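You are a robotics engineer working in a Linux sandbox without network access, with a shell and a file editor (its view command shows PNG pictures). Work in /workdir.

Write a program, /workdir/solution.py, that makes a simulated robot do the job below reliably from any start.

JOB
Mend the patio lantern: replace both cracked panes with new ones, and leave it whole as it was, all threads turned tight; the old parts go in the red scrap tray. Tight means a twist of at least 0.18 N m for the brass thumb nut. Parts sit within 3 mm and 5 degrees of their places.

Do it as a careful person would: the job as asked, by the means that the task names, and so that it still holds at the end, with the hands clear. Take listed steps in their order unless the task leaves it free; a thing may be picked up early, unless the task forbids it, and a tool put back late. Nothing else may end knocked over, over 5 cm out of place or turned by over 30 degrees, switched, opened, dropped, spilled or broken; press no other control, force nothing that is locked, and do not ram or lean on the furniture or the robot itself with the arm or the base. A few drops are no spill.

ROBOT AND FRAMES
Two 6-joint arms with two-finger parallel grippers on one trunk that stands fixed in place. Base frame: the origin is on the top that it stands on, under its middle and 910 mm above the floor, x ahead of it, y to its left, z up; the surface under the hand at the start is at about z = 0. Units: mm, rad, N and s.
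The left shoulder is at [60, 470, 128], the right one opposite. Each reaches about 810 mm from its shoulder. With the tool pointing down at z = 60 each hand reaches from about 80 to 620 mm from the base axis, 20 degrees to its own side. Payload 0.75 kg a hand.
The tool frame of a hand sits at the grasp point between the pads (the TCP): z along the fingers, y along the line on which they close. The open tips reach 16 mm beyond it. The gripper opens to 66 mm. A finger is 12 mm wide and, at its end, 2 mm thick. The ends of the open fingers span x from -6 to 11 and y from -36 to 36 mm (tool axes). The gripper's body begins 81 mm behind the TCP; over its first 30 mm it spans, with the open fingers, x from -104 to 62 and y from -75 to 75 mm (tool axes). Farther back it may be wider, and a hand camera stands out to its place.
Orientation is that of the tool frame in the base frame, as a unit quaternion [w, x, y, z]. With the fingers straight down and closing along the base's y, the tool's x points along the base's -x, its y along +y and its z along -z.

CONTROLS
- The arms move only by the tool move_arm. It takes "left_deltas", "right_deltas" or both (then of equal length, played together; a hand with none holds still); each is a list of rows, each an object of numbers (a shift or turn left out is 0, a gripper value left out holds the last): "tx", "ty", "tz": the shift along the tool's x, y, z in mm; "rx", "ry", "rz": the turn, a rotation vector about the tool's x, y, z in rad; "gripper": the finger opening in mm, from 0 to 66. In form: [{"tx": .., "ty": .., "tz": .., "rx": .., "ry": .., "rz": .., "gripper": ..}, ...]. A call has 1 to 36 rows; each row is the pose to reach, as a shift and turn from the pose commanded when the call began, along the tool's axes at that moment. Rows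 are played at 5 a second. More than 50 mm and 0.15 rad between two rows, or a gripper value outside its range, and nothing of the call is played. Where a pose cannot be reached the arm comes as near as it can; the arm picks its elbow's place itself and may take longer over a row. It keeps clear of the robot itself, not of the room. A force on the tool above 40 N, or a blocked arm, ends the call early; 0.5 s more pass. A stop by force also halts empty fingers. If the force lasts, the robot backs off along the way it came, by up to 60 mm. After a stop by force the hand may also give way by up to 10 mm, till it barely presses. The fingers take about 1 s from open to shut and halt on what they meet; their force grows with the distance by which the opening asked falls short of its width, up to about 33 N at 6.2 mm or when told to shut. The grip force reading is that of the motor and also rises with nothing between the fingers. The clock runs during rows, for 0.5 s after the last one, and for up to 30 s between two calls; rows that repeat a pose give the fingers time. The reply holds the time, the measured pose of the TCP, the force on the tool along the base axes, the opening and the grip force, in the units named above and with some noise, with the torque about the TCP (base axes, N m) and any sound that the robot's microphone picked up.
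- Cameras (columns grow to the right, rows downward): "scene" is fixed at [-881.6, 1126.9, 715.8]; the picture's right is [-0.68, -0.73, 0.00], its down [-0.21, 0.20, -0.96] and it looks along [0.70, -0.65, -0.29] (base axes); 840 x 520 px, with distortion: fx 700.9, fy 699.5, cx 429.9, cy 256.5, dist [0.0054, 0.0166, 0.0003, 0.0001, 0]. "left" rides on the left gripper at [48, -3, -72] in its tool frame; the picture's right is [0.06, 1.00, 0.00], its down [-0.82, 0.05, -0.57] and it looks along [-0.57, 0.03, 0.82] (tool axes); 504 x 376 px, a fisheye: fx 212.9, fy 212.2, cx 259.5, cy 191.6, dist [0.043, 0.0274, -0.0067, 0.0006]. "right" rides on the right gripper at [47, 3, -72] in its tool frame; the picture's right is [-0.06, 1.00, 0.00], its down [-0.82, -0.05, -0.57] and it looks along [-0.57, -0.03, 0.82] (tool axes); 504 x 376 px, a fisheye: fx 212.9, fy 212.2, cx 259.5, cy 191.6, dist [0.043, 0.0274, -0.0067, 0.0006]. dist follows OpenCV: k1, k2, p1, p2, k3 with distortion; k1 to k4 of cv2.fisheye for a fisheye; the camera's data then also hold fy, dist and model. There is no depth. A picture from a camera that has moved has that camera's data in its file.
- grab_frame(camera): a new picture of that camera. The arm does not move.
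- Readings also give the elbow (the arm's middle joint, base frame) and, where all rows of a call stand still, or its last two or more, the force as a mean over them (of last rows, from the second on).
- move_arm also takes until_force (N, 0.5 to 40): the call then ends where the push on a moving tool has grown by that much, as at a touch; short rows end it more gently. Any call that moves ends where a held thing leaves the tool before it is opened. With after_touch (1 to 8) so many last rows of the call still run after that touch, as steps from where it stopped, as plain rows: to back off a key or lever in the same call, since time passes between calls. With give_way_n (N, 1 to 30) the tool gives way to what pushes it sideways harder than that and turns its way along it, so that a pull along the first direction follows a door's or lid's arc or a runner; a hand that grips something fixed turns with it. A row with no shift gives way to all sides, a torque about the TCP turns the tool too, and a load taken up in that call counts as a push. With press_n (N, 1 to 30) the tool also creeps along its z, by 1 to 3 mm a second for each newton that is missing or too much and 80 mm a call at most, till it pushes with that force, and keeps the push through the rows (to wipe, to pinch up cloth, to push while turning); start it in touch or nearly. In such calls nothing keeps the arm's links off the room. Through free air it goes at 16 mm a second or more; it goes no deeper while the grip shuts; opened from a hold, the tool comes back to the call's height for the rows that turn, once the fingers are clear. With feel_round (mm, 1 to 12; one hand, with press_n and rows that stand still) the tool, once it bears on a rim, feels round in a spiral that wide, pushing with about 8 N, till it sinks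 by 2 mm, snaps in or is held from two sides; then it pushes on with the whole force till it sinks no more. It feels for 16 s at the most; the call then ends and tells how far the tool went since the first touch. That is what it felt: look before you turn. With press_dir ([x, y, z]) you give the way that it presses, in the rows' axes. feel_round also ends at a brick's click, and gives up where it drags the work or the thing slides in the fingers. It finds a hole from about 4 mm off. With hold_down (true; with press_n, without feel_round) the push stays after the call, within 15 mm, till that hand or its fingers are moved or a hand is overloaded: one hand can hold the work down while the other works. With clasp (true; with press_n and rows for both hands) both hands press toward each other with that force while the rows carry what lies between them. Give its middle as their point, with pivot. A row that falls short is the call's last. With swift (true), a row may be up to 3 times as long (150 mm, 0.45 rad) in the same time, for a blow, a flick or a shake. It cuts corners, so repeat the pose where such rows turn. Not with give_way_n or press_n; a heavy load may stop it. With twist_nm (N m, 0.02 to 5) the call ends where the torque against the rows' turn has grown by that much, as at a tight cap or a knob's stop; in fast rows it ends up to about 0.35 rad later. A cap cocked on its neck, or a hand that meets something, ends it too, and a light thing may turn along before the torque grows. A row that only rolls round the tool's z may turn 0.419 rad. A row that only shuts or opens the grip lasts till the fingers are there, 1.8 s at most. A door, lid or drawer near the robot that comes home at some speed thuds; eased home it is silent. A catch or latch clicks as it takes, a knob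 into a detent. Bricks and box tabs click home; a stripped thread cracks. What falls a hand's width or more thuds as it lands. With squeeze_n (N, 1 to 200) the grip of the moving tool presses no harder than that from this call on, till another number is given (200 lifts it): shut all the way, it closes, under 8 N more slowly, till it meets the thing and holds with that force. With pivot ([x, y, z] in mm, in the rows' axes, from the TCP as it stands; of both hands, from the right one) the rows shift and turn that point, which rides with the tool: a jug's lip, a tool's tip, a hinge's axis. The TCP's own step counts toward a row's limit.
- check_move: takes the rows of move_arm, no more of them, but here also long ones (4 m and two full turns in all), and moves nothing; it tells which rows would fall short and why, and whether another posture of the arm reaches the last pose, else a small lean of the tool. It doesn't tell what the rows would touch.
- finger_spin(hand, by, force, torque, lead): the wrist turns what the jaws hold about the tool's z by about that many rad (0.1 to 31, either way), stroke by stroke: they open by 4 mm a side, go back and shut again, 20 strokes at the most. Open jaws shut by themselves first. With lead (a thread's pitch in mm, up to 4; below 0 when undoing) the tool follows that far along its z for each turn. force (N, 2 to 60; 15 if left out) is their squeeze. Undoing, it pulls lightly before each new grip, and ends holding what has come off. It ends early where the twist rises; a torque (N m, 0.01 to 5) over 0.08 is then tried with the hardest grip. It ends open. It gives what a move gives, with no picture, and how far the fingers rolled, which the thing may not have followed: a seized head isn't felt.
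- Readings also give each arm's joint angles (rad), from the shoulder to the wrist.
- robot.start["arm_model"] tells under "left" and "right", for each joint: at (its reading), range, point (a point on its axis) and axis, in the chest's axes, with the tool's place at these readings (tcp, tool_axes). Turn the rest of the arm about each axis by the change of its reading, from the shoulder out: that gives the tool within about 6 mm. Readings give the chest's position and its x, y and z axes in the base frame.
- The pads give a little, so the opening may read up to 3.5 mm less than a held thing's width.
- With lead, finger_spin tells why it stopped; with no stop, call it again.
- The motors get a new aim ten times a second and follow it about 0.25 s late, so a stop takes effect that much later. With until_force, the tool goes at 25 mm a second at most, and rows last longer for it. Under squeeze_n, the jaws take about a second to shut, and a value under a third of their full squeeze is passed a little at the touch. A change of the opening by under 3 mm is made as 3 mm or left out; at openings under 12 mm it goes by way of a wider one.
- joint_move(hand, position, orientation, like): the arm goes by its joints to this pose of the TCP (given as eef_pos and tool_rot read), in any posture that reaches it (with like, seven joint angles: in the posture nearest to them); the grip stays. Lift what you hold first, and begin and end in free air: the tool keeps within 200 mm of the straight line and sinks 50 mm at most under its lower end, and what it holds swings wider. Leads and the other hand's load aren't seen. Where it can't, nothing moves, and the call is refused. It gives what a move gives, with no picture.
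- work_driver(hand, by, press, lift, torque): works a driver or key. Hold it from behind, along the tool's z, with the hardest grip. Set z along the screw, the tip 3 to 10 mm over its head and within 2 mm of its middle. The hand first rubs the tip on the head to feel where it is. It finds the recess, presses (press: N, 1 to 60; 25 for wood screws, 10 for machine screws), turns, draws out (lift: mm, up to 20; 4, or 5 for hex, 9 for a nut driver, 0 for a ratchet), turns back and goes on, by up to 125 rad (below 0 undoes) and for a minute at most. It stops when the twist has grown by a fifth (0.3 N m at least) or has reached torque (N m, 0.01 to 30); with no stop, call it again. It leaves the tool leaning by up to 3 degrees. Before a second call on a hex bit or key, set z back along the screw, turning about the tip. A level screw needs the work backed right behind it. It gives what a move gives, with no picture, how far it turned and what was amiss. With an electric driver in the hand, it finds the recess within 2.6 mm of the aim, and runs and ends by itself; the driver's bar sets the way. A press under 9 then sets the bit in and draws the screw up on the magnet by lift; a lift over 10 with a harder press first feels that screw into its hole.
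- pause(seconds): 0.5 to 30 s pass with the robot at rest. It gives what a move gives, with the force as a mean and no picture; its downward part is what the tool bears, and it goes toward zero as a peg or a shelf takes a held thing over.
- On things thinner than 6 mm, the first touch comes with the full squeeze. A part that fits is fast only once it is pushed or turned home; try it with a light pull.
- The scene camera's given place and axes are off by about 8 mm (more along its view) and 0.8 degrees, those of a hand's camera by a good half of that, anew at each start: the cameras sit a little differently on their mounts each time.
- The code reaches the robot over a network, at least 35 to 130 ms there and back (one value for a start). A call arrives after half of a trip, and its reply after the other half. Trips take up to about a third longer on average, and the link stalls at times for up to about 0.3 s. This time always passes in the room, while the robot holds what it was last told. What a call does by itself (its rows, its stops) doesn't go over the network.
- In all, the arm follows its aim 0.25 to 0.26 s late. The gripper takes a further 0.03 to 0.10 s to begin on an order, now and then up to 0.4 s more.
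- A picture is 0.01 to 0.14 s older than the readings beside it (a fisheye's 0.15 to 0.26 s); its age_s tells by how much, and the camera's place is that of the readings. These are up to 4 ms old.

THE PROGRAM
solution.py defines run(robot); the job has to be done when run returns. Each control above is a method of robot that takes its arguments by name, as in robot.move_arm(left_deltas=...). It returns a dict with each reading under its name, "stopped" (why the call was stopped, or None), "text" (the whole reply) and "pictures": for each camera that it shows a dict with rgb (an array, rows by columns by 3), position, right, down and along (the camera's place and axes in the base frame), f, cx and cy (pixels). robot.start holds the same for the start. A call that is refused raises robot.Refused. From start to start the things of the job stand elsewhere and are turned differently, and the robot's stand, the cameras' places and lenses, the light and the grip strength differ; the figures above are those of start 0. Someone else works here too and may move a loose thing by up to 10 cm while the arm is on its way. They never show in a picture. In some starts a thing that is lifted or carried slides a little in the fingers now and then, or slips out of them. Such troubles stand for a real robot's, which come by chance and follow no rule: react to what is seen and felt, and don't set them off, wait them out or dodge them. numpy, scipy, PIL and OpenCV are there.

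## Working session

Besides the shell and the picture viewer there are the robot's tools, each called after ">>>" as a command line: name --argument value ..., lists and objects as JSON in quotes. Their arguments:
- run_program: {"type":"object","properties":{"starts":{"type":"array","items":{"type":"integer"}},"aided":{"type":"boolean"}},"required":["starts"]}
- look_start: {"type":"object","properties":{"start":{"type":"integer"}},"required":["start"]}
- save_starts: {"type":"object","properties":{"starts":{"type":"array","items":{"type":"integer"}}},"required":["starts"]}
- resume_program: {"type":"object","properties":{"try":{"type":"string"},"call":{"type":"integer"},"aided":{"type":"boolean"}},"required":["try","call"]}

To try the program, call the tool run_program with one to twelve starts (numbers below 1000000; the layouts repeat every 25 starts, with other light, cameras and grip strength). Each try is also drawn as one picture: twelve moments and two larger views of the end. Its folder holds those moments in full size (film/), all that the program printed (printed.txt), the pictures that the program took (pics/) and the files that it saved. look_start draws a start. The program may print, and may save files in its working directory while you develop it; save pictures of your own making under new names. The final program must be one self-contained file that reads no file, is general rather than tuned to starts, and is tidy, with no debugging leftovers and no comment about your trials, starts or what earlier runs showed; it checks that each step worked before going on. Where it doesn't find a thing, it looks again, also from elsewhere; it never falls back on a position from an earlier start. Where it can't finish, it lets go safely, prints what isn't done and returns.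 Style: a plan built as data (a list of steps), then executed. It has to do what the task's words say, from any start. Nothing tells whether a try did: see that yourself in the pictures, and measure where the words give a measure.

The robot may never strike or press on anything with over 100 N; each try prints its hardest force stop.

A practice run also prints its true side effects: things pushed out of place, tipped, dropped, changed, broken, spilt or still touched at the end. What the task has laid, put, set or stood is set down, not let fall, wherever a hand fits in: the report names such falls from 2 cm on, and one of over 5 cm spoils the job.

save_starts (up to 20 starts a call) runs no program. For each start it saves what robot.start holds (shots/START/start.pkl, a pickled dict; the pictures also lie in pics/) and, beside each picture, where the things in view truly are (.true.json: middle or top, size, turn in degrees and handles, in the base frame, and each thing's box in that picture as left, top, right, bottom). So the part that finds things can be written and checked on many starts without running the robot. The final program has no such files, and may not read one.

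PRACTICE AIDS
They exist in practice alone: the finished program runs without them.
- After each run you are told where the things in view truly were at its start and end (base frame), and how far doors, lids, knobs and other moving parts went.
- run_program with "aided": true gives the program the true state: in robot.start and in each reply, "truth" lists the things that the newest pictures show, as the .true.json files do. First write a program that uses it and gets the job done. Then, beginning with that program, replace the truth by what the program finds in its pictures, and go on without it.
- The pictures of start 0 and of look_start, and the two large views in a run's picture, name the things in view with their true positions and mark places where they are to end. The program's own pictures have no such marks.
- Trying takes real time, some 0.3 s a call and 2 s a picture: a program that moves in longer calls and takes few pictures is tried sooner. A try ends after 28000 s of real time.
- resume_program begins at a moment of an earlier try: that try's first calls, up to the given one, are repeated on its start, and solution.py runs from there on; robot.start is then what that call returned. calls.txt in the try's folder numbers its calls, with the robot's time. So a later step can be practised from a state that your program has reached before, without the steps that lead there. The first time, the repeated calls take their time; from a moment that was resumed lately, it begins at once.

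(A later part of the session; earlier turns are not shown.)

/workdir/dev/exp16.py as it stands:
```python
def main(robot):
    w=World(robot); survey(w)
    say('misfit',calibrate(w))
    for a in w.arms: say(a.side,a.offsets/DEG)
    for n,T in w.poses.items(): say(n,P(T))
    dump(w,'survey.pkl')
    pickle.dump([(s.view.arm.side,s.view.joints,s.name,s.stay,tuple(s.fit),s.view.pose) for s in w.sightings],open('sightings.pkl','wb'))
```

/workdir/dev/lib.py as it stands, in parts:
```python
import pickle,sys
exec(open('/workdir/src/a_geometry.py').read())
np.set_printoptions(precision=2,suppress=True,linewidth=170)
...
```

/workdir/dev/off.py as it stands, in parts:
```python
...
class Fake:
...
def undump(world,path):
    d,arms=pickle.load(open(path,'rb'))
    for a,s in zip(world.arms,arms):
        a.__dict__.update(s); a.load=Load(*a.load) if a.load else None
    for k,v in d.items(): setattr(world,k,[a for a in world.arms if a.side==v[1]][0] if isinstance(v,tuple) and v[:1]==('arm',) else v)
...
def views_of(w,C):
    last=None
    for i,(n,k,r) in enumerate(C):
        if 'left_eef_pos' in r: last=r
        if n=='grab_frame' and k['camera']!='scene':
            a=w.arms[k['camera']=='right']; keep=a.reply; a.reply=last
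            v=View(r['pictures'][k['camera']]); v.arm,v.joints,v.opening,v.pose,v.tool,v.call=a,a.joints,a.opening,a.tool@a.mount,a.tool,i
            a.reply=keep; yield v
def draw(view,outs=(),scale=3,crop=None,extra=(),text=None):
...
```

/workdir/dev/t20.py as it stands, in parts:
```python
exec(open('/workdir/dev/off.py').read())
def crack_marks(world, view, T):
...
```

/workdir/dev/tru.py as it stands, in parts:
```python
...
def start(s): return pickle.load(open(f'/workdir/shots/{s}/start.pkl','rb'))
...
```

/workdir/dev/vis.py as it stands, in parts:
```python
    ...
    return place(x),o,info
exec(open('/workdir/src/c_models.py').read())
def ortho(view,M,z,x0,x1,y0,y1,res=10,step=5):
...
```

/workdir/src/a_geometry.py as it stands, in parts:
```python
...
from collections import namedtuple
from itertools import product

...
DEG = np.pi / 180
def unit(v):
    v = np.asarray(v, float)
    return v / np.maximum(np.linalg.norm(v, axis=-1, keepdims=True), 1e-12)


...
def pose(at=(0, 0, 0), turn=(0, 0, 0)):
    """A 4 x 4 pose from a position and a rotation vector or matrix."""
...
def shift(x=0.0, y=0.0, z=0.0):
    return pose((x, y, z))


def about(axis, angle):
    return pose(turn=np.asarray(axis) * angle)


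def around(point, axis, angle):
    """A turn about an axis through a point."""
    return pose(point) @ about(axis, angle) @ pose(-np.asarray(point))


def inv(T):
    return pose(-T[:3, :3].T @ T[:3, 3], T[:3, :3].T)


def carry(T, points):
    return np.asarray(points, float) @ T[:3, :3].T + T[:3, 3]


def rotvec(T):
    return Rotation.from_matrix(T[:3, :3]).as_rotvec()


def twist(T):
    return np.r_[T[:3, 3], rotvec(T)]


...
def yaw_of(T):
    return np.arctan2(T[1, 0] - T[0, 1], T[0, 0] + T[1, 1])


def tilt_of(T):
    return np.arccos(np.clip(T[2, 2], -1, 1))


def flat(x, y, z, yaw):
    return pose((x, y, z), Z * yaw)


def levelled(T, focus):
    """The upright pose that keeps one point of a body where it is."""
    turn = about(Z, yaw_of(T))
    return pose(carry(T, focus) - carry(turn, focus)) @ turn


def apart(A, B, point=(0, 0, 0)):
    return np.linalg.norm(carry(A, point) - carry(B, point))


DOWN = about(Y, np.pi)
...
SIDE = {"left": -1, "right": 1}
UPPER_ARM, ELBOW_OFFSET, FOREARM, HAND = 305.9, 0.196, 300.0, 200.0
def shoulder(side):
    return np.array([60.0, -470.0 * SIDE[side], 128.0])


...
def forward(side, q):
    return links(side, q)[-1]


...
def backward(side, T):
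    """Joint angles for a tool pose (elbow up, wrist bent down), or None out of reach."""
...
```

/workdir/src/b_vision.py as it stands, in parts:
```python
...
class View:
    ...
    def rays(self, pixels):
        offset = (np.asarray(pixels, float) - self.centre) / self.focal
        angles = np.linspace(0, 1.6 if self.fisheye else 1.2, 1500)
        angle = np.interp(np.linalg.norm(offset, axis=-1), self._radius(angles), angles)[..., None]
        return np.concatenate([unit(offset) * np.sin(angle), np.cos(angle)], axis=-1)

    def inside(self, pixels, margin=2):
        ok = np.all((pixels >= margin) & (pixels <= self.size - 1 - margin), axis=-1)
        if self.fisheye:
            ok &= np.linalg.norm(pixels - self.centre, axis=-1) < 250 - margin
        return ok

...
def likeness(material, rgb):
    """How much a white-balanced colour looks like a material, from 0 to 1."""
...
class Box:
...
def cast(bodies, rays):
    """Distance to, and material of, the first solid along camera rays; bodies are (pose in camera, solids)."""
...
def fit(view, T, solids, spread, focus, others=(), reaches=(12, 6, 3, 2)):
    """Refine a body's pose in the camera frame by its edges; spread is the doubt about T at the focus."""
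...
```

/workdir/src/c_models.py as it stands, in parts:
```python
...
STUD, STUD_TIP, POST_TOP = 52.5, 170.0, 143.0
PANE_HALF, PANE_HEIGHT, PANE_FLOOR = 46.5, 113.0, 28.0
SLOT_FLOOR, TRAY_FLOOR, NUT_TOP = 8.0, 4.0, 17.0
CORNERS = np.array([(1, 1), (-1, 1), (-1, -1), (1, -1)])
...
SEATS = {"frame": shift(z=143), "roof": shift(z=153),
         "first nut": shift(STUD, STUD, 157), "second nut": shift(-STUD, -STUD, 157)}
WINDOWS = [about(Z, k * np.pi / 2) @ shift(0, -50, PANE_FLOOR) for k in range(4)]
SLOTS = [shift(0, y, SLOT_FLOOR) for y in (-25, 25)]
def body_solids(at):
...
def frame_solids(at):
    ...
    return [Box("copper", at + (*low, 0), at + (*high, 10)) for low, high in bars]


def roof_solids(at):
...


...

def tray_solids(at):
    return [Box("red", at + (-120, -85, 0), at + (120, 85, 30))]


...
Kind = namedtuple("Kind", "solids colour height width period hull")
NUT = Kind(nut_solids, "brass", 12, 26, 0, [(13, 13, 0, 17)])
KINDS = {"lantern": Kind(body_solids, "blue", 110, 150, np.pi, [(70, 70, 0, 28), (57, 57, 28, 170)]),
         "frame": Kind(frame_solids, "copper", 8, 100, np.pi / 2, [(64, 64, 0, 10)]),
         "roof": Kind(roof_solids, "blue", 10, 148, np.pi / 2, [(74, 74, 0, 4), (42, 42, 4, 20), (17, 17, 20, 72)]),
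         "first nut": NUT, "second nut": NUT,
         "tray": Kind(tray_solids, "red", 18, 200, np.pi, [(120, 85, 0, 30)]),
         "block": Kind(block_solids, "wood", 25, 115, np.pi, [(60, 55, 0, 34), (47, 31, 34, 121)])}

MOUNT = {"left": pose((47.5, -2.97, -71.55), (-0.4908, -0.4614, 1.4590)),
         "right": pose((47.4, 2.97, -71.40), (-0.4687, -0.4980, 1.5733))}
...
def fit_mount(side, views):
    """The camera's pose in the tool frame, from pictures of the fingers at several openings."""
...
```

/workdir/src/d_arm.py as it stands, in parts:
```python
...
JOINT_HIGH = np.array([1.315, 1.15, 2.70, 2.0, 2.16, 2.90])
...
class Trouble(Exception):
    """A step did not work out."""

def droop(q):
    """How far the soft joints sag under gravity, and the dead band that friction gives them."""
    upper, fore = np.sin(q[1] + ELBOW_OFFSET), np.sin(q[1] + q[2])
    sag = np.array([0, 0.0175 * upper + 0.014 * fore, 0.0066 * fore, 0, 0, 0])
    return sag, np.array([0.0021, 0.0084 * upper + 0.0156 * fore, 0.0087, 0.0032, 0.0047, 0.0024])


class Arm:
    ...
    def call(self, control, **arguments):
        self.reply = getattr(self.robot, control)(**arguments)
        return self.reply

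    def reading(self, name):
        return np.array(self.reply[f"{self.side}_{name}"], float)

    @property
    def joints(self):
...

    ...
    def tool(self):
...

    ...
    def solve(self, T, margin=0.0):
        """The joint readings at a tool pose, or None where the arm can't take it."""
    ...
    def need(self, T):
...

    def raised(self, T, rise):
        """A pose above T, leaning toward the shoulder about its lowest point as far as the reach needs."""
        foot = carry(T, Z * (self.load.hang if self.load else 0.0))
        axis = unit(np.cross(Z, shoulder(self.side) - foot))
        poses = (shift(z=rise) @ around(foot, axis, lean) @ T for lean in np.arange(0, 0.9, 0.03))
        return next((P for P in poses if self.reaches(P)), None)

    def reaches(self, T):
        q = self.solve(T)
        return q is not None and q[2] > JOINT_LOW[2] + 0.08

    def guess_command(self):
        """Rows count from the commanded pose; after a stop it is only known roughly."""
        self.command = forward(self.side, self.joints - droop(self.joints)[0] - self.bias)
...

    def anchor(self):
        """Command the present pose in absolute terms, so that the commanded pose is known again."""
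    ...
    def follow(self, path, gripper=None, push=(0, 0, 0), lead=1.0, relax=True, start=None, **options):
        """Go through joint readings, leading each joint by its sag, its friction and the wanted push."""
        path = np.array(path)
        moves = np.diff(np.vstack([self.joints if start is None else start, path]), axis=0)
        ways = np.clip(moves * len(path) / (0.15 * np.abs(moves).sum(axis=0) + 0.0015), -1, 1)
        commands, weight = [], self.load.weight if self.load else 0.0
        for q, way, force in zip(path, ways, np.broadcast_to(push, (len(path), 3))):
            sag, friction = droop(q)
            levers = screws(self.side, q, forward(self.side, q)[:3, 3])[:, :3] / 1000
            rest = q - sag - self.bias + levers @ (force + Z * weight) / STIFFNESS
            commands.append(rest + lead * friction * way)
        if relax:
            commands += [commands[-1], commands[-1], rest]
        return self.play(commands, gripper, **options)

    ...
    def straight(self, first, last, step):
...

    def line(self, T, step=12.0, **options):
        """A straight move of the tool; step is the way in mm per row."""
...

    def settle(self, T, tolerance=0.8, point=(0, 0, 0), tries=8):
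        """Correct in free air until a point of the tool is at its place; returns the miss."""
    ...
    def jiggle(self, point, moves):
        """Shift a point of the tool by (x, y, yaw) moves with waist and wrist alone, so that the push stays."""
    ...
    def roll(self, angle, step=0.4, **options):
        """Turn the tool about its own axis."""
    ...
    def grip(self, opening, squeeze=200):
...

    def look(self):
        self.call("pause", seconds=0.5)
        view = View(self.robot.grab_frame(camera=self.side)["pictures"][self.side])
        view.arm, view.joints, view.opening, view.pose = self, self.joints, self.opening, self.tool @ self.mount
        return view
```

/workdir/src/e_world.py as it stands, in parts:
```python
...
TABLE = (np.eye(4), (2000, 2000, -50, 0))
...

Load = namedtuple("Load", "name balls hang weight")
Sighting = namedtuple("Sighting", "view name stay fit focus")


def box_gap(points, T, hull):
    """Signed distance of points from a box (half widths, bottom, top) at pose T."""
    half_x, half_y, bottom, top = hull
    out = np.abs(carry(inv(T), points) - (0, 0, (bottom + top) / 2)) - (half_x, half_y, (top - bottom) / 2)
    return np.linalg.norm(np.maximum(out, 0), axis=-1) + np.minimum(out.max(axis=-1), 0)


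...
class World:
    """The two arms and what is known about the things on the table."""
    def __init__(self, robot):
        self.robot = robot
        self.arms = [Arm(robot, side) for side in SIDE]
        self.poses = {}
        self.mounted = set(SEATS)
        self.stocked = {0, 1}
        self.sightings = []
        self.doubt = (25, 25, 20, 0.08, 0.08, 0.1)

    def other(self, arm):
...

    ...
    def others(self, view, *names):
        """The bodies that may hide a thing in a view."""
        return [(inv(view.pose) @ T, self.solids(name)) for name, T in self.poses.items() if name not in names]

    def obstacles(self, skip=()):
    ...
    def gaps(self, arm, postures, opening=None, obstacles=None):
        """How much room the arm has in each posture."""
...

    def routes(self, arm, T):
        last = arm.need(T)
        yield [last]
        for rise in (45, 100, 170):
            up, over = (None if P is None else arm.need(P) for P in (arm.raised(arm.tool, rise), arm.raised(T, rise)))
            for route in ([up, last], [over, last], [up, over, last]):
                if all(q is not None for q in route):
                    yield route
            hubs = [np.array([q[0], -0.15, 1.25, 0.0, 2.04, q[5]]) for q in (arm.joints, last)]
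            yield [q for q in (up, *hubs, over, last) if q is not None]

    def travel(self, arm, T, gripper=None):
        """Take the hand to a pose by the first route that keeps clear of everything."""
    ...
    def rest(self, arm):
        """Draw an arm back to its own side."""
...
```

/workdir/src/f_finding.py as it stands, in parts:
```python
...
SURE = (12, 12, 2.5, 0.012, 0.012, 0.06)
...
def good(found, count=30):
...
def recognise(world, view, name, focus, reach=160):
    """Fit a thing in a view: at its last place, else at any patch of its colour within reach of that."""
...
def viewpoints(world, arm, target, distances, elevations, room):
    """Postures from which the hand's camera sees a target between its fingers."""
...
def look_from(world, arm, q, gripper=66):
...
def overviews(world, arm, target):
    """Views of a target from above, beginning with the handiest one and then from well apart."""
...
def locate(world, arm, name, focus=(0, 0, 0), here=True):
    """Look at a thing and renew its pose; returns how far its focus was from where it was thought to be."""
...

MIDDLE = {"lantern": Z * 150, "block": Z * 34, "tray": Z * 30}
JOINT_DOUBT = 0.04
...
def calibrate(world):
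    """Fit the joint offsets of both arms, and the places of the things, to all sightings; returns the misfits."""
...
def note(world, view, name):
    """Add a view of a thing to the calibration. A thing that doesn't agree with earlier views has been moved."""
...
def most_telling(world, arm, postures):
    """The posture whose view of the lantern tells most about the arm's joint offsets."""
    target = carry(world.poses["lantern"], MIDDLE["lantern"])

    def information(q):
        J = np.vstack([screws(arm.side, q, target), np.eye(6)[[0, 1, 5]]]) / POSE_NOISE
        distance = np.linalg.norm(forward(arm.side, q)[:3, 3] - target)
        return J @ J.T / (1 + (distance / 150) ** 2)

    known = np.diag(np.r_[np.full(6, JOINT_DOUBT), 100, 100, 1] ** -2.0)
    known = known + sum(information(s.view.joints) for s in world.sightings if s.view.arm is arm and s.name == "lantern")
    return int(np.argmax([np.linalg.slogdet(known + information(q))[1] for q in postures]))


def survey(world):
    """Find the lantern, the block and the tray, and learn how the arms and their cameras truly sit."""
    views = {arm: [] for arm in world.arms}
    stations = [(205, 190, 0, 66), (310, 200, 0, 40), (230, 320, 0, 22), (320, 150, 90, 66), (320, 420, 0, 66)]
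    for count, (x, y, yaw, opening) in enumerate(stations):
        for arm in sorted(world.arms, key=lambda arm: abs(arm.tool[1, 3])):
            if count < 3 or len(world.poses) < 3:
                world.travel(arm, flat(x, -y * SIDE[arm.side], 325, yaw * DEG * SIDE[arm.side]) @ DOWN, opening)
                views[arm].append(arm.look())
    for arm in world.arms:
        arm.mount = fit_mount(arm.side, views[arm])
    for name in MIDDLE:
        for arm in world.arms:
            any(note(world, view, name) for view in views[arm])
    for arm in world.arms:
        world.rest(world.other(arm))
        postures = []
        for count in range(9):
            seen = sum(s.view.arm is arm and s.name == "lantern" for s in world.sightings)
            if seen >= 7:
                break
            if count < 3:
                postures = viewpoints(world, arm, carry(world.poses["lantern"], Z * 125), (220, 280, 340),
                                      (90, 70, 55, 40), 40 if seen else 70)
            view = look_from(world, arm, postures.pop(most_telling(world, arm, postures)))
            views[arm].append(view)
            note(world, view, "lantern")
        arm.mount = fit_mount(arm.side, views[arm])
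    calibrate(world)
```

```bash
cd /workdir && python3 - <<'E'
import re
def sub(path,old,new,count=1):
    s=open(path).read(); assert old in s,(path,old); open(path,'w').write(s.replace(old,new,count))
# models
sub('src/c_models.py','''def tray_solids(at):''','''def pane_solids(at):
    return [Box("glass", at + (-PANE_HALF, -1.5, 0), at + (PANE_HALF, 1.5, PANE_HEIGHT))]


def tray_solids(at):''')
sub('src/c_models.py','''         "first nut": NUT, "second nut": NUT,
''','''         "first nut": NUT, "second nut": NUT,
         "pane": Kind(pane_solids, "glass", 2, 100, np.pi, [(PANE_HALF, 1.5, 0, PANE_HEIGHT)]),
''')
sub('src/c_models.py','''MOUNT = {''','''# Grasps are poses of the tool in a part's frame; width is what the fingers read on it, weight is in N.
Part = namedtuple("Part", "grasps opening width weight")
QUARTERS = [about(Z, k * np.pi / 2) for k in range(4)]
NUT_PART = Part([flat(0, 0, 18.5, k * np.pi / 4) @ DOWN for k in range(8)], 38, 23.5, 0.6)
PANE_GRASP = shift(11.5, 0, 99) @ about(X, np.pi)
PARTS = {"roof": Part([turn @ flat(0, 0, 43, np.pi / 4) @ DOWN for turn in QUARTERS], 60, 32.0, 3.0),
         "frame": Part([turn @ flat(53, 0, 15.5, way * np.pi / 2) @ DOWN for turn in QUARTERS for way in (1, -1)],
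                       40, 21.0, 2.0),
         "first nut": NUT_PART, "second nut": NUT_PART,
         "pane": Part([PANE_GRASP], 24, 1.8, 0.7)}

MOUNT = {''')
# arm
sub('src/d_arm.py','''def droop(q):''','''class Slip(Trouble):
    """A held thing has left the fingers."""


def droop(q):''')
sub('src/d_arm.py','''        self.reply = getattr(self.robot, control)(**arguments)
        return self.reply
''','''        self.reply = getattr(self.robot, control)(**arguments)
        if self.load and self.opening < max(PARTS[self.load.name].width - 6, 0.7):
            self.guess_command()
            raise Slip(f"the {self.load.name} has slipped out of the fingers")
        return self.reply
''')
sub('src/d_arm.py','''        return next((P for P in poses if self.reaches(P)), None)
''','''        return next((P for P in poses if self.reaches(P)), None)

    def above(self, T, rise):
        P = self.raised(T, rise)
        if P is None:
            raise Trouble(f"the {self.side} arm can't get above {np.round(T[:3, 3])}")
        return P
''')
sub('src/d_arm.py','''commands, weight = [], self.load.weight if self.load else 0.0''','''commands, weight = [], PARTS[self.load.name].weight if self.load else 0.0''')
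sub('src/d_arm.py','''        view.arm, view.joints, view.opening, view.pose = self, self.joints, self.opening, self.tool @ self.mount
''','''        view.arm, view.joints, view.opening, view.pose = self, self.joints, self.opening, self.tool @ self.mount
        view.load = self.load
''')
# world
sub('src/e_world.py','''Load = namedtuple("Load", "name balls hang weight")
''','''Load = namedtuple("Load", "name pose balls hang")
''')
sub('src/e_world.py','''def box_gap(''','''def as_load(name, T):
    """A thing in the hand, at pose T in the tool frame."""
    points = carry(T, [(x * half_x, y * half_y, z) for half_x, half_y, bottom, top in KINDS[name].hull
                       for x, y, z in product((-1, -0.5, 0, 0.5, 1), (-1, 0, 1), (bottom, (bottom + top) / 2, top))])
    return Load(name, T, np.c_[points, np.full(len(points), 2.0)], points[:, 2].max())


def box_gap(''')
sub('src/e_world.py','''        self.sightings = []
''','''        self.cracked, self.empty = set(), set()
        self.sightings = []
        self.worker = self.home = None
''')
sub('src/e_world.py','''        return [(inv(view.pose) @ T, self.solids(name)) for name, T in self.poses.items() if name not in names]
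''','''        bodies = [(name, inv(view.pose) @ T) for name, T in self.poses.items()]
        if view.load:
            bodies.append((view.load.name, inv(view.arm.mount) @ view.load.pose))
        return [(T, self.solids(name)) for name, T in bodies if name not in names]
''')
sub('src/e_world.py','''    def routes(self, arm, T):''','''    def handiest(self, arm, options, opening, obstacles, cost=lambda poses: 0.0):
        """Of several series of tool poses, the index of the most convenient one that the arm can go through."""
        ranked = []
        for index, poses in enumerate(options):
            postures = [arm.solve(T, 0.008) for T in poses]
            if all(q is not None for q in postures) and np.ptp(postures, axis=0).max() < 2.5:
                effort = 0.1 * np.linalg.norm(postures[0] - arm.joints) + 0.3 * np.abs(postures[0][3:] - (0, 1.5, 0)).max()
                ranked.append((cost(poses) + effort, index, postures))
        return next((index for _, index, postures in sorted(ranked)
                     if self.gaps(arm, postures, opening, obstacles).min() > 4), None)

    def routes(self, arm, T):''')
s=open('src/f_finding.py').read()
i=s.index('def survey(world):')
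s=s[:i]+'''def first_looks(world):
    """Look over the table with both hands until the lantern, the block and the tray have been seen."""
    views = {arm: [] for arm in world.arms}
    for count, (x, y, yaw, opening) in enumerate(STATIONS):
        for arm in sorted(world.arms, key=lambda arm: abs(arm.tool[1, 3])):
            world.travel(arm, flat(x, -y * SIDE[arm.side], 325, yaw * DEG * SIDE[arm.side]) @ DOWN, opening)
            views[arm].append(arm.look())
        if count >= 2:
            for arm in world.arms:
                arm.mount = fit_mount(arm.side, views[arm])
            for name, arm in product([name for name in MIDDLE if name not in world.poses], world.arms):
                any(note(world, view, name) for view in views[arm][::-1])
            if set(MIDDLE) <= set(world.poses):
                return views
    raise Trouble("not to be seen: " + ", ".join(name for name in MIDDLE if name not in world.poses))


def survey(world):
    """Find the things of the job, and learn how the arms and their cameras truly sit."""
    views = first_looks(world)
    for arm in sorted(world.arms, key=lambda arm: abs(arm.tool[1, 3])):
        world.rest(world.other(arm))
        postures = []
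        for count in range(10):
            seen = sum(s.view.arm is arm and s.name == "lantern" for s in world.sightings)
            if seen >= 7:
                break
            if count < 3:
                postures = viewpoints(world, arm, carry(world.poses["lantern"], Z * 125), (220, 280, 340),
                                      (90, 70, 55, 40), 40 if seen else 70)
            if postures:
                views[arm].append(look_from(world, arm, postures.pop(most_telling(world, arm, postures))))
                note(world, views[arm][-1], "lantern")
        for name in ("block", "tray"):
            if world.poses[name][1, 3] * SIDE[arm.side] < 80:
                any(note(world, view, name) for view in overviews(world, arm, carry(world.poses[name], MIDDLE[name])))
        arm.mount = fit_mount(arm.side, views[arm])
    calibrate(world)
    world.doubt = SURE


# -------------------------------------------------------------------- cracks

def crack_marks(world, view, T):
    """For each window of the lantern at T in a view: how many pixels show it, and how strong its thin lines are."""
    solids = body_solids(np.zeros(3)) + [Box("blue", (-48, -48, 28), (48, 48, POST_TOP))]
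    solids += roof_solids(SEATS["roof"][:3, 3]) + frame_solids(SEATS["frame"][:3, 3])
    windows = [(T @ W, [Box(f"pane {k}", (-40, -1.5, 14), (40, 1.5, 100))]) for k, W in enumerate(WINDOWS)]
    pixels = np.stack(np.meshgrid(*map(np.arange, view.size)), axis=-1)
    _, found = cast([(T, solids), *windows, *world.others(view, "lantern")], view.rays(pixels))
    square = np.ones((5, 5), np.uint8)
    hidden = cv2.morphologyEx((likeness("black", view.rgb) > 0.5).astype(np.uint8), cv2.MORPH_OPEN, square)
    light = cv2.GaussianBlur(view.rgb[..., 0], (0, 0), 0.6)
    lines = cv2.morphologyEx(light, cv2.MORPH_TOPHAT, square) / (cv2.blur(light, (9, 9)) + 1e-3)
    masks = [cv2.erode(((found == f"pane {k}") & (hidden == 0) & view.inside(pixels)).astype(np.uint8), square) > 0
             for k in range(len(WINDOWS))]
    return [(mask.sum(), np.percentile(lines[mask], 97) if mask.any() else 0.0) for mask in masks]


def window_views(world, windows):
    """Further views from outside of the windows that are still in doubt."""
    for attempt, k, arm in product(range(2), range(len(WINDOWS)), world.arms):
        if k in windows():
            W = world.poses["lantern"] @ WINDOWS[k] @ shift(z=PANE_HEIGHT / 2)
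            postures = viewpoints(world, arm, W[:3, 3], (180 + 50 * attempt, 280), (50, 38, 26), 35)
            facing = [-unit(carry(inv(W) @ forward(arm.side, q), arm.mount[:3, 3]))[1] for q in postures]
            if max(facing, default=0) > 0.45:
                world.rest(world.other(arm))
                view = look_from(world, arm, postures[int(np.argmax(facing))])
                found = recognise(world, view, "lantern", MIDDLE["lantern"])
                if found:
                    yield view, found.pose


def find_cracks(world):
    """Tell the two cracked panes from the two sound ones."""
    marks = [(0, 0.0)] * len(WINDOWS)

    def seen(low, high):
        return {k for k, (area, lines) in enumerate(marks) if area > 500 and low < lines <= high}

    def in_doubt():
        return set(range(len(WINDOWS))) - seen(0.28, np.inf) - seen(0, 0.16)

    known = [(s.view, s.fit.pose) for s in world.sightings if s.name == "lantern"]
    for count, (view, T) in enumerate(chain(known, window_views(world, in_doubt)), 1):
        marks = list(map(max, marks, crack_marks(world, view, T)))
        cracked, sound = seen(0.28, np.inf), seen(0, 0.16)
        if count >= len(known) and max(len(cracked), len(sound)) == 2:
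            world.cracked = cracked if len(cracked) == 2 else cracked | in_doubt()
            return
    raise Trouble("the cracked panes can't be told from the sound ones")
'''
s=s.replace('''MIDDLE = {"lantern"''','''STATIONS = [(205, 190, 0, 66), (310, 200, 0, 40), (230, 320, 0, 22), (320, 150, 90, 66), (320, 420, 0, 66),
            (250, 150, -90, 66), (150, 260, 90, 66)]
MIDDLE = {"lantern"''')
s=s.replace('''    return int(np.argmax([np.linalg.slogdet(known + information(q))[1] for q in postures]))''','''    return int(np.argmax([np.linalg.slogdet(known + information(q))[1] - 0.15 * abs(q[5] - arm.joints[5])
                          for q in postures]))''')
open('src/f_finding.py','w').write(s)
sub('src/a_geometry.py','import product','import chain, product')
sub('dev/off.py','v.tool,v.call=a,','v.tool,v.call=a,')
sub('dev/off.py','            a.reply=keep; yield v','            a.reply=keep; v.load=None; yield v')
E
cat > src/g_handling.py <<'E'

# ------------------------------------------------------------------ handling

SPAN = 593.0


def shortfall(arm, places, height, spare=0.0):
    """How far places (x + iy) lie outside the room in which an arm holds its tool upright at some height."""
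    x, y, z = shoulder(arm.side)
    offset = places - complex(x, y)
    reach = np.sqrt(SPAN ** 2 - (height + HAND - z) ** 2)
    beyond = SIDE[arm.side] * (np.angle(offset) - arm.offsets[0]) - JOINT_HIGH[0] + 0.012
    return np.hypot(np.maximum(np.abs(offset) - reach + spare, 0), np.maximum(beyond * np.abs(offset) + spare, 0))


def lean_of(poses):
    return tilt_of(poses[0] @ DOWN)


def with_roll(arm, T, roll):
    """The same tool pose but for the reading of the last joint."""
    q = backward(arm.side, T)
    return T if q is None else T @ about(Z, roll + arm.offsets[5] - q[5])


def hover(world, arm, name, target, rise, opening=None, focus=(0, 0, 0)):
    """Stay over a thing until a look finds it where it was aimed at; target gives the tool pose from the thing's."""
    for _ in range(4):
        T = target(world.poses[name])
        grasp = inv(world.poses[name]) @ T
        world.travel(arm, arm.above(T, rise), opening)
        if locate(world, arm, name, focus) < 9:
            return world.poses[name] @ grasp
    raise Trouble(f"the {name} doesn't stay in one place")


def approach(world, arm, name, target, rise, opening, focus=(0, 0, 0)):
    """Bring the open fingers round a thing; returns the tool pose."""
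    T = hover(world, arm, name, target, rise, opening, focus)
    over = arm.above(T, 0.7 * rise)
    reached = arm.follow(arm.straight(arm.tool, over, 5) + arm.straight(over, T, 6))
    if not reached or arm.settle(T, tries=0 if apart(arm.tool, T) > 6 else 6) > 2.5:
        raise Trouble(f"the fingers don't get round the {name}")
    return T


def seize(arm, name, T):
    """Shut the fingers on a part that stands at T."""
    if abs(arm.grip(0) - PARTS[name].width) > min(4, 0.7 * PARTS[name].width):
        raise Trouble(f"the fingers have missed the {name}")
    grasp = inv(arm.tool) @ T
    arm.load = as_load(name, grasp)


def lift(arm, rise, slow=12):
    """Go up, gently at first."""
    T = arm.tool
    over = arm.above(T, slow)
    arm.follow(arm.straight(T, over, 3) + arm.straight(over, arm.above(T, rise), 9))


def let_go(arm, rise=45, opening=None):
    """Take the push off a load that has been set down, open the fingers and go up."""
    load, arm.load = arm.load, None
    arm.follow([arm.joints], lead=0, relax=False)
    arm.grip(opening or PARTS[load.name].opening)
    lift(arm, rise, min(rise, 30))


def measure_load(world, arm, view=None):
    """Renew where a part sits in the hand."""
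    view, load = view or arm.look(), arm.load
    focus = inv(load.pose)[:3, 3] * (1, 1, 0.5)
    found = fit(view, inv(arm.mount) @ load.pose, world.solids(load.name), (3, 3, 2, 0.03, 0.03, 0.03), focus,
                reaches=(16, 10, 6, 3, 2))
    if not good(found, 14):
        raise Trouble(f"the {load.name} is not to be seen in the hand")
    arm.load = as_load(load.name, arm.mount @ found.pose)


def descend(arm, first, last, point=(0, 0, 0), step=1.8):
    """Go on from one commanded pose to the next; returns how far a point of the tool stays above its goal."""
    arm.follow(arm.straight(first, last, step), relax=False, start=arm.need(first))
    return (carry(arm.tool, point) - carry(last, point))[2]


def touch_down(arm, T, early=6.0, late=6.0):
    """Lower a load onto what lies under it at about T; returns how far above T it came to rest."""
    last = shift(z=early + 2) @ T
    arm.line(last, 7, relax=False)
    for rise in np.arange(early - 1, -late - 3, -3.0):
        goal = shift(z=rise) @ T
        if descend(arm, last, goal) > 2.2:
            return arm.tool[2, 3] - T[2, 3]
        last = goal
    raise Trouble(f"nothing bears the {arm.load.name}")


def spiral(radius):
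    angles = np.sqrt(np.linspace(0, 1, int(2.2 * radius ** 2) + 6)) * 2 * np.pi * radius / 1.5
    radii = radius * angles / angles[-1]
    moves = np.c_[radii * np.cos(angles), radii * np.sin(angles), 0 * angles]
    return np.vstack([moves, np.linspace(moves[-1], (0, 0, 0), 4)[1:]])


def sweep(direction, width):
    return np.outer(np.interp(np.linspace(0, 4, int(6 * width) + 1), range(5), (0, width, 0, -width, 0)), direction)


def sink(arm, first, last, point, searches):
    """Lower a load by one stage and feel about where it is held up; returns the sideways shift that let it pass."""
    if descend(arm, first, last, point) < 2.2:
        return np.eye(4)
    height = carry(arm.tool, point)[2]
    lag = height - carry(last, point)[2]
    if lag > 4.5:
        descend(arm, last, shift(z=lag - 3.5) @ last, point)
    for moves in searches:
        arm.jiggle(point, moves)
        if carry(arm.tool, point)[2] < height - min(1.8, lag - 1.0):
            at, goal = carry(arm.tool, point), carry(last, point)
            return shift(*(at - goal)[:2]) @ around(goal, Z, yaw_of(arm.tool @ inv(last)))
    return None


def free_spot(world, arm, radius, height):
    """A bare place on the table near the lantern that the arm reaches with its tool upright."""
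    places = np.array([complex(x, y) for x, y in product(range(120, 541, 10), range(-740, 741, 10))])
    points = np.c_[places.real, places.imag, np.full(len(places), 2.0)]
    room = np.min([box_gap(points, T, (*hull[:2], -500, 500)) for T, hull in world.obstacles()[1:]], axis=0) - radius
    from_shoulder = np.abs(places - complex(*shoulder(arm.side)[:2]))
    usable = (shortfall(arm, places, height, 0.6 * radius) == 0) & (from_shoulder > 190 + 0.6 * radius) & (room > 15)
    if not usable.any():
        raise Trouble("there is no free place on the table")
    cost = np.abs(places - complex(*world.poses["lantern"][:2, 3])) + 8 * np.maximum(45 - room, 0)
    return points[np.argmin(np.where(usable, cost, np.inf))] * (1, 1, 0)


def upright_at(arm, spot):
    """The tool pose that has the load upright on a spot, with the wrist in the middle of its range."""
    options = [flat(*spot, yaw) @ inv(arm.load.pose) for yaw in np.arange(0, 360, 15) * DEG]
    postures = [arm.solve(T, 0.02) for T in options]
    costs = [np.inf if q is None else abs(q[5] - 0.7 * arm.joints[5]) + 3 * abs(q[3]) for q in postures]
    return options[int(np.argmin(costs))]
E
cat > src/h_walking.py <<'E'

# ---------------------------------------------------------- walking the lantern
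# The lantern is too heavy to lift. Held by its chimney and tipped onto a corner, it can be swung about that corner.

PIVOT_CORNERS = np.repeat(CORNERS @ (68, 68j), 6)
PIVOT_ANGLES = np.tile([-36, -24, -12, 12, 24, 36], 4) * DEG
RIM = np.outer(70 + 1j * np.arange(-70, 70, 14), [1, 1j, -1, -1j]).ravel()
CHIMNEY, TIP = 192.0, 3 * DEG
CHIMNEY_GRASPS = [flat(0, 0, CHIMNEY, yaw * DEG) @ DOWN @ about(Y, lean * DEG)
                  for yaw, lean in product(range(0, 360, 15), (0, 10, -10, 18, -18, 24, -24, 30, -30))]


def planar(T):
    return complex(*T[:2, 3]), np.exp(1j * yaw_of(T))


def clearance(world, place, heading):
    """The room that the lantern's foot has at these places and headings."""
    rim = place[..., None] + heading[..., None] * RIM
    room = np.full(place.shape, np.inf)
    for T, (half_x, half_y, bottom, _) in world.obstacles(("lantern", *SEATS))[1:]:
        at, turn = planar(T)
        if bottom == 0 and box_gap(world.poses["lantern"][:3, 3], T, (half_x, half_y, 0, 1)) < 450:
            local = (rim - at) / turn
            gap = np.hypot(np.maximum(np.abs(local.real) - half_x, 0), np.maximum(np.abs(local.imag) - half_y, 0))
            room = np.minimum(room, gap.min(axis=-1))
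    return room


def plan_walk(world, miss):
    """The fewest pivots that bring miss(place, heading, spare) to zero, by beam search; None if there are none."""
    place, heading = (np.array([value]) for value in planar(world.poses["lantern"]))
    if miss(place, heading, 0.0)[0] == 0:
        return []
    least_room = min(14, clearance(world, place, heading)[0] - 2)
    routes, cost = np.zeros((1, 0), int), np.zeros(1)
    turns = np.exp(1j * np.outer(PIVOT_ANGLES, [0, 1 / 3, 2 / 3, 1]))
    for _ in range(9):
        places = place[:, None, None] + heading[:, None, None] * PIVOT_CORNERS[:, None] * (1 - turns)
        headings = heading[:, None, None] * turns
        room = clearance(world, places[..., 1:], headings[..., 1:]).min(axis=-1)
        lean = np.min([shortfall(arm, places, CHIMNEY).max(axis=-1) for arm in world.arms], axis=0)
        costs = cost[:, None] + lean / 60 + 0.5 * np.abs(PIVOT_ANGLES) + np.maximum(30 - room, 0) / 20
        parent, pivot = np.nonzero((room > least_room) & (lean < 80))
        place, heading, cost = places[parent, pivot, -1], headings[parent, pivot, -1], costs[parent, pivot]
        routes, misses = np.c_[routes[parent], pivot], miss(place, heading, 8.0)
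        if np.any(misses == 0):
            return list(routes[np.argmin(np.where(misses == 0, cost + miss(place, heading, 16.0) / 10, np.inf))])
        order = np.argsort(misses + 10 * cost)
        cells = np.round(np.c_[place.real / 10, place.imag / 10, np.angle(heading) / 0.2][order])
        keep = order[np.sort(np.unique(cells, axis=0, return_index=True)[1])[:500]]
        place, heading, cost, routes = place[keep], heading[keep], cost[keep], routes[keep]
    return None


def pivot(world, corner, angle):
    """Tip the lantern onto a corner, swing it about that corner and let it down again."""
    def stance(L, tip, turn):
        return L @ around(corner, Z, turn) @ around(corner, unit(np.cross(Z, corner)), TIP * tip)

    def grasp_for(arm, L):
        stances = [L, stance(L, 1, 0), stance(L, 1, angle / 2), stance(L, 1, angle), stance(L, 0, angle)]
        index = world.handiest(arm, [[S @ G for S in stances] for G in CHIMNEY_GRASPS], 60,
                               world.obstacles(("lantern", "roof")), lambda poses: 8 * lean_of(poses))
        if index is None:
            raise Trouble("there is no grasp by which to swing the lantern")
        return L @ CHIMNEY_GRASPS[index]

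    ends = np.array([planar(stance(world.poses["lantern"], 0, turn))[0] for turn in (0, angle)])
    arm = min(world.arms, key=lambda arm: shortfall(arm, ends, CHIMNEY).max() + 0.02 * apart(arm.tool, world.poses["lantern"]))
    world.rest(world.other(arm))
    approach(world, arm, "lantern", lambda L: grasp_for(arm, L), 60, 60, Z * CHIMNEY)
    L = world.poses["lantern"]
    world.home = L if world.home is None else world.home
    if abs(arm.grip(0) - PARTS["roof"].width) > 4:
        raise Trouble("the fingers have missed the chimney")
    grasp, extra = inv(L) @ arm.tool, np.zeros(3)
    count = int(abs(angle) / (8 * DEG)) + 1
    stages = [(np.linspace(0.1, 1, 8), np.zeros(8)), (np.ones(1), np.zeros(1))]
    stages += [(np.ones(5), angle * (i + np.linspace(0.2, 1, 5)) / count) for i in range(count)]
    stages += [(np.linspace(0.9, 0, 8), np.full(8, angle))]
    for tips, turns in stages:
        stances = [stance(L, tip, turn) for tip, turn in zip(tips, turns)]
        push = [tip * (11 * S[:3, :3] @ unit(corner) + 3 * Z + extra) for tip, S in zip(tips, stances)]
        moved = arm.follow([arm.need(S @ grasp) for S in stances], push=push, relax=tips[-1] == 0)
        error = (stances[-1] @ grasp - arm.tool)[:3, 3] * (1, 1, 0)
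        extra = extra + 0.4 * error
        if not moved or np.linalg.norm(error) > 22:
            arm.follow([arm.joints], lead=0)
            break
    world.poses["lantern"] = levelled(arm.tool @ inv(grasp), Z * CHIMNEY)
    arm.grip(60)
    lift(arm, 62, 30)
    locate(world, arm, "lantern", Z * CHIMNEY)


def walk(world, miss):
    for _ in range(14):
        route = plan_walk(world, miss)
        if route is None:
            raise Trouble("there is no way to walk the lantern")
        if not route:
            return
        corner = PIVOT_CORNERS[route[0]]
        pivot(world, np.array([corner.real, corner.imag, 0.0]), PIVOT_ANGLES[route[0]])
    raise Trouble("the lantern doesn't get to its place")


def out_of_reach(world, arm):
    """A measure of how far the lantern is from where an arm reaches all that has to be worked on."""
    spots = [(0j, 230)] + [(planar(SEATS[nut])[0], 212) for nut in SEATS if KINDS[nut] is NUT]
    spots += [(planar(WINDOWS[k])[0], 256) for k in world.cracked]
    return lambda place, heading, spare: np.max([shortfall(arm, place + heading * spot, height, spare)
                                                 for spot, height in spots], axis=0)


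def walk_within_reach(world):
    """Choose the arm that will do the work, and bring the lantern to where it reaches it from above."""
    costs = {}
    for arm in world.arms:
        world.rest(arm)
    for arm in world.arms:
        picks = [block_grasp(world, arm, world.poses["block"], k, ("lantern", *SEATS)) for k in world.stocked]
        route = plan_walk(world, out_of_reach(world, arm)) if all(T is not None for T in picks) else None
        if route is not None:
            costs[arm] = len(route) + max(lean_of([T]) for T in picks) / (10 * DEG)
    if not costs:
        raise Trouble("neither arm can reach both the lantern and the new panes")
    world.worker = min(costs, key=costs.get)
    walk(world, out_of_reach(world, world.worker))
    world.rest(world.other(world.worker))


def walk_home(world):
    if world.home is not None:
        at, turn = planar(world.home)
        walk(world, lambda place, heading, spare: np.maximum(np.abs(place - at) - 22 + spare, 0)
             + 100 * np.maximum(np.abs(np.angle(heading / turn)) - (13 - spare / 2) * DEG, 0))
E
cat > src/i_parts.py <<'E'

# ------------------------------------------------------- roof, frame and nuts

STROKE, STROKE_RISE = 5.48, 0.87
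TIGHT = 0.30


def seat_of(world, name):
    return world.poses["lantern"] @ SEATS[name]


def part_grasp(world, arm, name, T):
    """The tool pose to take a part at T with, such that it also serves at the part's seat."""
    grasps, seat = PARTS[name].grasps, seat_of(world, name)
    places = [T] if KINDS[name] is NUT else [seat, shift(z=28) @ seat]
    usable = [G for G in grasps if arm.reaches(shift(z=28) @ T @ G)]
    index = world.handiest(arm, [[P @ G for P in places] for G in usable], PARTS[name].opening,
                           world.obstacles(("lantern", *SEATS)),
                           lambda poses: 0.01 * np.linalg.norm(poses[0][:3, 3] - shoulder(arm.side)))
    if index is None:
        raise Trouble(f"there is no grasp for the {name}")
    return T @ usable[index]


def park(world, arm):
    """Set the part in the hand down on the table, and note where it is."""
    name = arm.load.name
    T = upright_at(arm, free_spot(world, arm, 1.2 * KINDS[name].width / 2 + 20, 190))
    world.travel(arm, arm.above(T, 45))
    measure_load(world, arm)
    touch_down(arm, levelled(T @ arm.load.pose, Z * 0) @ shift(z=-(T @ arm.load.pose)[2, 3]) @ inv(arm.load.pose))
    world.poses[name] = levelled(arm.tool @ arm.load.pose, Z * 0)
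    let_go(arm, 62)
    locate(world, arm, name)


def fetch(world, arm, name):
    """Take a parked part from the table."""
    approach(world, arm, name, lambda T: part_grasp(world, arm, name, T), 62, PARTS[name].opening)
    seize(arm, name, world.poses[name])
    del world.poses[name]
    lift(arm, 50)


def lift_off(world, name):
    """Take the roof or the frame off the studs and park it."""
    arm = world.worker
    if name in world.mounted:
        approach(world, arm, "lantern", lambda L: part_grasp(world, arm, name, L @ SEATS[name]), 55,
                 PARTS[name].opening, SEATS[name][:3, 3])
        seize(arm, name, seat_of(world, name))
        world.mounted.remove(name)
        lift(arm, 50, STUD_TIP + 3 - SEATS[name][2, 3])
    if arm.load:
        park(world, arm)


def thread_on(world, arm, name):
    """Lower the part in the hand over the studs, feeling for them where it is held up; False if it doesn't go on."""
    height, point = STUD_TIP - SEATS[name][2, 3], arm.load.pose[:3, 3]
    seat = seat_of(world, name)
    if KINDS[name] is NUT:
        seat = flat(*seat[:3, 3], yaw_of(arm.tool @ arm.load.pose))
    T = seat @ inv(arm.load.pose)
    last = shift(z=height + 6) @ T
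    arm.line(last, 4)
    arm.settle(last, 0.5, point)
    stages = {"frame": (1.5, -3.5, -7, -17, -23.5), "roof": (1.5, -3.5, -7, -13.5)}.get(name, (1.5, -3.5, -6))
    for rise in stages:
        goal = shift(z=height + rise) @ T
        slip = sink(arm, last, goal, point, [spiral(2.5), spiral(4.5)] if rise < 0 else [])
        if slip is None:
            return False
        T, last = slip @ T, slip @ goal
    descend(arm, last, shift(z=-5) @ last, point)
    return True


def put_back(world, name):
    """Put a parked part on the studs again."""
    arm = world.worker
    focus = SEATS[name][:3, 3] * (1, 1, 0) + Z * 160
    if name in world.mounted:
        return
    if name == "roof" and not arm.load:
        hover(world, arm, "lantern", lambda L: part_grasp(world, arm, name, L @ SEATS[name]), 30, 66, focus)
    if not arm.load:
        fetch(world, arm, name)
    for _ in range(3):
        def target(L):
            T = L @ SEATS[name] @ inv(arm.load.pose)
            return with_roll(arm, T, -STROKE / 2) if KINDS[name] is NUT else T
        if name == "roof":
            world.travel(arm, arm.above(target(world.poses["lantern"]), 30))
        else:
            hover(world, arm, "lantern", target, STUD_TIP + 14 - SEATS[name][2, 3], None, focus)
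        measure_load(world, arm)
        if thread_on(world, arm, name):
            world.mounted.add(name)
            let_go(arm, 40)
            return
        lift(arm, 20)
    raise Trouble(f"the {name} doesn't go on the studs")


def nut_target(arm, name, rise, roll):
    return lambda L: with_roll(arm, L @ SEATS[name] @ shift(z=rise) @ NUT_PART.grasps[0], roll)


def comes_free(arm):
    """Pull lightly at what the fingers hold."""
    here, height = arm.joints, arm.tool[2, 3]
    up = arm.need(shift(z=5) @ arm.tool)
    arm.follow([up, up], relax=False)
    if arm.tool[2, 3] - height > 3:
        return True
    arm.follow([here], lead=0)
    return False


def unscrew(world, name):
    """Turn a nut off its stud and park it."""
    arm = world.worker
    if name in world.mounted:
        T = approach(world, arm, "lantern", nut_target(arm, name, 0, STROKE / 2), 34, 36,
                     SEATS[name][:3, 3] + Z * NUT_TOP)
        for stroke in range(14):
            if abs(arm.grip(0, 15 if stroke else 200) - NUT_PART.width) > 4:
                raise Trouble(f"the fingers have missed the {name}")
            arm.roll(-STROKE)
            if stroke >= 5 and comes_free(arm):
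                break
            arm.grip(34)
            arm.roll(STROKE)
            T = shift(z=STROKE_RISE * (stroke < 7)) @ T
            arm.settle(T, 1.0)
        else:
            raise Trouble(f"the {name} doesn't come off")
        seize(arm, name, arm.tool @ inv(NUT_PART.grasps[0]))
        world.mounted.remove(name)
        lift(arm, 30)
    if arm.load:
        park(world, arm)


def resisting_twist(arm):
    return -arm.reading("torque") @ arm.tool[:3, 2]


def snug_up(arm):
    """Turn on in small steps; True once the twist shows the nut to be tight."""
    twists = []
    while arm.joints[5] < JOINT_HIGH[5] - 0.1:
        arm.roll(0.04 if twists and twists[-1] > 0.2 else 0.08)
        twists.append(resisting_twist(arm))
        if len(twists) >= 2 and np.mean(twists[-2:]) > TIGHT:
            return True
        if len(twists) >= 8 and np.mean(twists[-4:]) > 0.24 and np.mean(twists[-4:]) < np.mean(twists[-8:-4]) + 0.02:
            return True
        if len(twists) >= 6 and max(twists[-3:]) < 0.1:
            return False
    return False


def tighten(world, name):
    """Run a nut down its stud and turn it tight."""
    arm = world.worker
    T = approach(world, arm, "lantern", nut_target(arm, name, 5, -STROKE / 2), 30, 36, SEATS[name][:3, 3] + Z * NUT_TOP)
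    seated = False
    for stroke in range(18):
        if abs(arm.grip(0) - NUT_PART.width) > 4:
            raise Trouble(f"the fingers have missed the {name}")
        if seated and snug_up(arm):
            arm.grip(36)
            lift(arm, 34)
            return
        seated = not seated and (not arm.roll(STROKE, twist_nm=0.12) or resisting_twist(arm) > 0.14)
        arm.grip(34)
        if not arm.anchored:
            arm.anchor()
        arm.roll(-STROKE / 2 - arm.joints[5])
        T = shift(z=-STROKE_RISE * (stroke < 6)) @ T
        arm.settle(T, 0.8)
    raise Trouble(f"the {name} doesn't get tight")
E
cat > src/j_panes.py <<'E'

# --------------------------------------------------------------------- panes

BOTH_WAYS = (np.eye(4), about(Z, np.pi))
NEAR_CORNER, FAR_CORNER = X * PANE_HALF, -X * PANE_HALF
MEETING = np.array([330.0, 0.0, 420.0])


def corner_first(seat, height, along, tilt=3 * DEG):
    """A pane over its seat, tilted so that its near corner is the lowest, at this height in the lantern."""
    return seat @ shift(along, 0, height - PANE_FLOOR) @ about(Y, tilt) @ pose(-NEAR_CORNER)


def window_seat(world, arm, L, window):
    """The place of a pane in a window, facing the way that suits the arm."""
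    seats = [L @ WINDOWS[window] @ way for way in BOTH_WAYS]
    options = [[P @ PANE_GRASP for P in (seat, corner_first(seat, 152, 45.3), seat @ shift(z=124))] for seat in seats]
    index = world.handiest(arm, options, 24, world.obstacles(("lantern",)))
    if index is None:
        raise Trouble("a window of the lantern is out of reach")
    return seats[index]


def block_grasp(world, arm, block, slot, skip=()):
    """The tool pose to take a new pane with, leaning in the pane's plane as little as the reach allows."""
    grasps = [block @ SLOTS[slot] @ way @ PANE_GRASP @ about(Y, lean * DEG)
              for way, lean in product(BOTH_WAYS, range(-45, 46, 5))]
    obstacles = world.obstacles(("block", *skip)) + [(block, (60, 55, 0, 34)), (block @ SLOTS[1 - slot], (47, 5, 0, 113))]
    index = world.handiest(arm, [[T, shift(z=36) @ T] for T in grasps], 24, obstacles, lambda poses: 20 * lean_of(poses))
    return None if index is None else grasps[index]


def pull_pane(world, window):
    """Draw a cracked pane up out of its grooves."""
    arm = world.worker
    T = approach(world, arm, "lantern", lambda L: window_seat(world, arm, L, window) @ PANE_GRASP, 50, 24,
                 carry(WINDOWS[window], Z * PANE_HEIGHT))
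    seize(arm, "pane", T @ inv(PANE_GRASP))
    T = arm.tool
    arm.follow(arm.straight(T, shift(z=12) @ T, 3) + arm.straight(shift(z=12) @ T, shift(z=123) @ T, 7))
    world.cracked.remove(window)
    world.empty.add(window)


def hand_over(world, giver):
    """Pass the pane to the other hand, which takes it by the opposite edge."""
    taker = world.other(giver)
    toward = -SIDE[giver.side] * Y
    panes = [pose(MEETING - toward * PANE_HEIGHT / 2, np.c_[up, np.cross(toward, up), toward]) for up in (Z, -Z)]
    world.rest(taker)
    first = world.handiest(giver, [[P @ inv(giver.load.pose)] for P in panes], 3, [TABLE])
    if first is None:
        raise Trouble("the hands can't meet")
    world.travel(giver, panes[first] @ inv(giver.load.pose))
    flipped = [giver.tool @ giver.load.pose @ shift(z=PANE_HEIGHT) @ about(X, np.pi) @ way for way in BOTH_WAYS]
    second = world.handiest(taker, [[P @ PANE_GRASP @ shift(z=-70)] for P in flipped], 44, [TABLE])
    if second is None:
        raise Trouble("the hands can't meet")
    T = flipped[second] @ PANE_GRASP
    world.travel(taker, T @ shift(z=-70), 44)
    taker.line(T, 8)
    taker.settle(T, 1.5)
    seize(taker, "pane", flipped[second])
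    giver.load = None
    giver.grip(44)
    giver.line(giver.tool @ shift(z=-60), 10)
    world.rest(giver)


def laying(foot, way, slope):
    """Tool poses to lay a pane down from its lower edge at foot: gripped, and then resting on the lower finger."""
    gripped = foot @ about(X, slope - np.pi / 2) @ way @ PANE_GRASP
    lower_pad = -33 * np.sign(gripped[2, 1]) * Y
    poses = [gripped]
    for angle, depth in zip(np.linspace(slope - 16 * DEG, 7.5 * DEG, 5)[1:], np.linspace(-9, 3, 5)[1:]):
        edge = carry(foot, PANE_HEIGHT * np.array([0, np.cos(angle), np.sin(angle)]))
        poses.append(pose(edge - carry(gripped, lower_pad + Z * depth)) @ gripped)
    return poses + [pose(22 * foot[:3, 1]) @ poses[-1]]


def tray_laying(world, arm):
    """The handiest way for an arm to lay a pane in the tray, or None."""
    tray = world.poses["tray"]
    rims = [(tray @ shift(118.5 * way, 0, 0), (1.5, 85, 0, 30)) for way in (1, -1)]
    rims += [(tray @ shift(0, 83.5 * way, 0), (120, 1.5, 0, 30)) for way in (1, -1)]
    floor = TRAY_FLOOR + 3 * (2 - len(world.cracked) - 1)
    options = []
    for yaw, slope, way in product(np.arange(0, 360, 15) * DEG, (45 * DEG, 55 * DEG, 65 * DEG), BOTH_WAYS):
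        turn = about(Z, yaw)
        extent = np.abs(turn[:2, :2]) @ (PANE_HALF, PANE_HEIGHT / 2)
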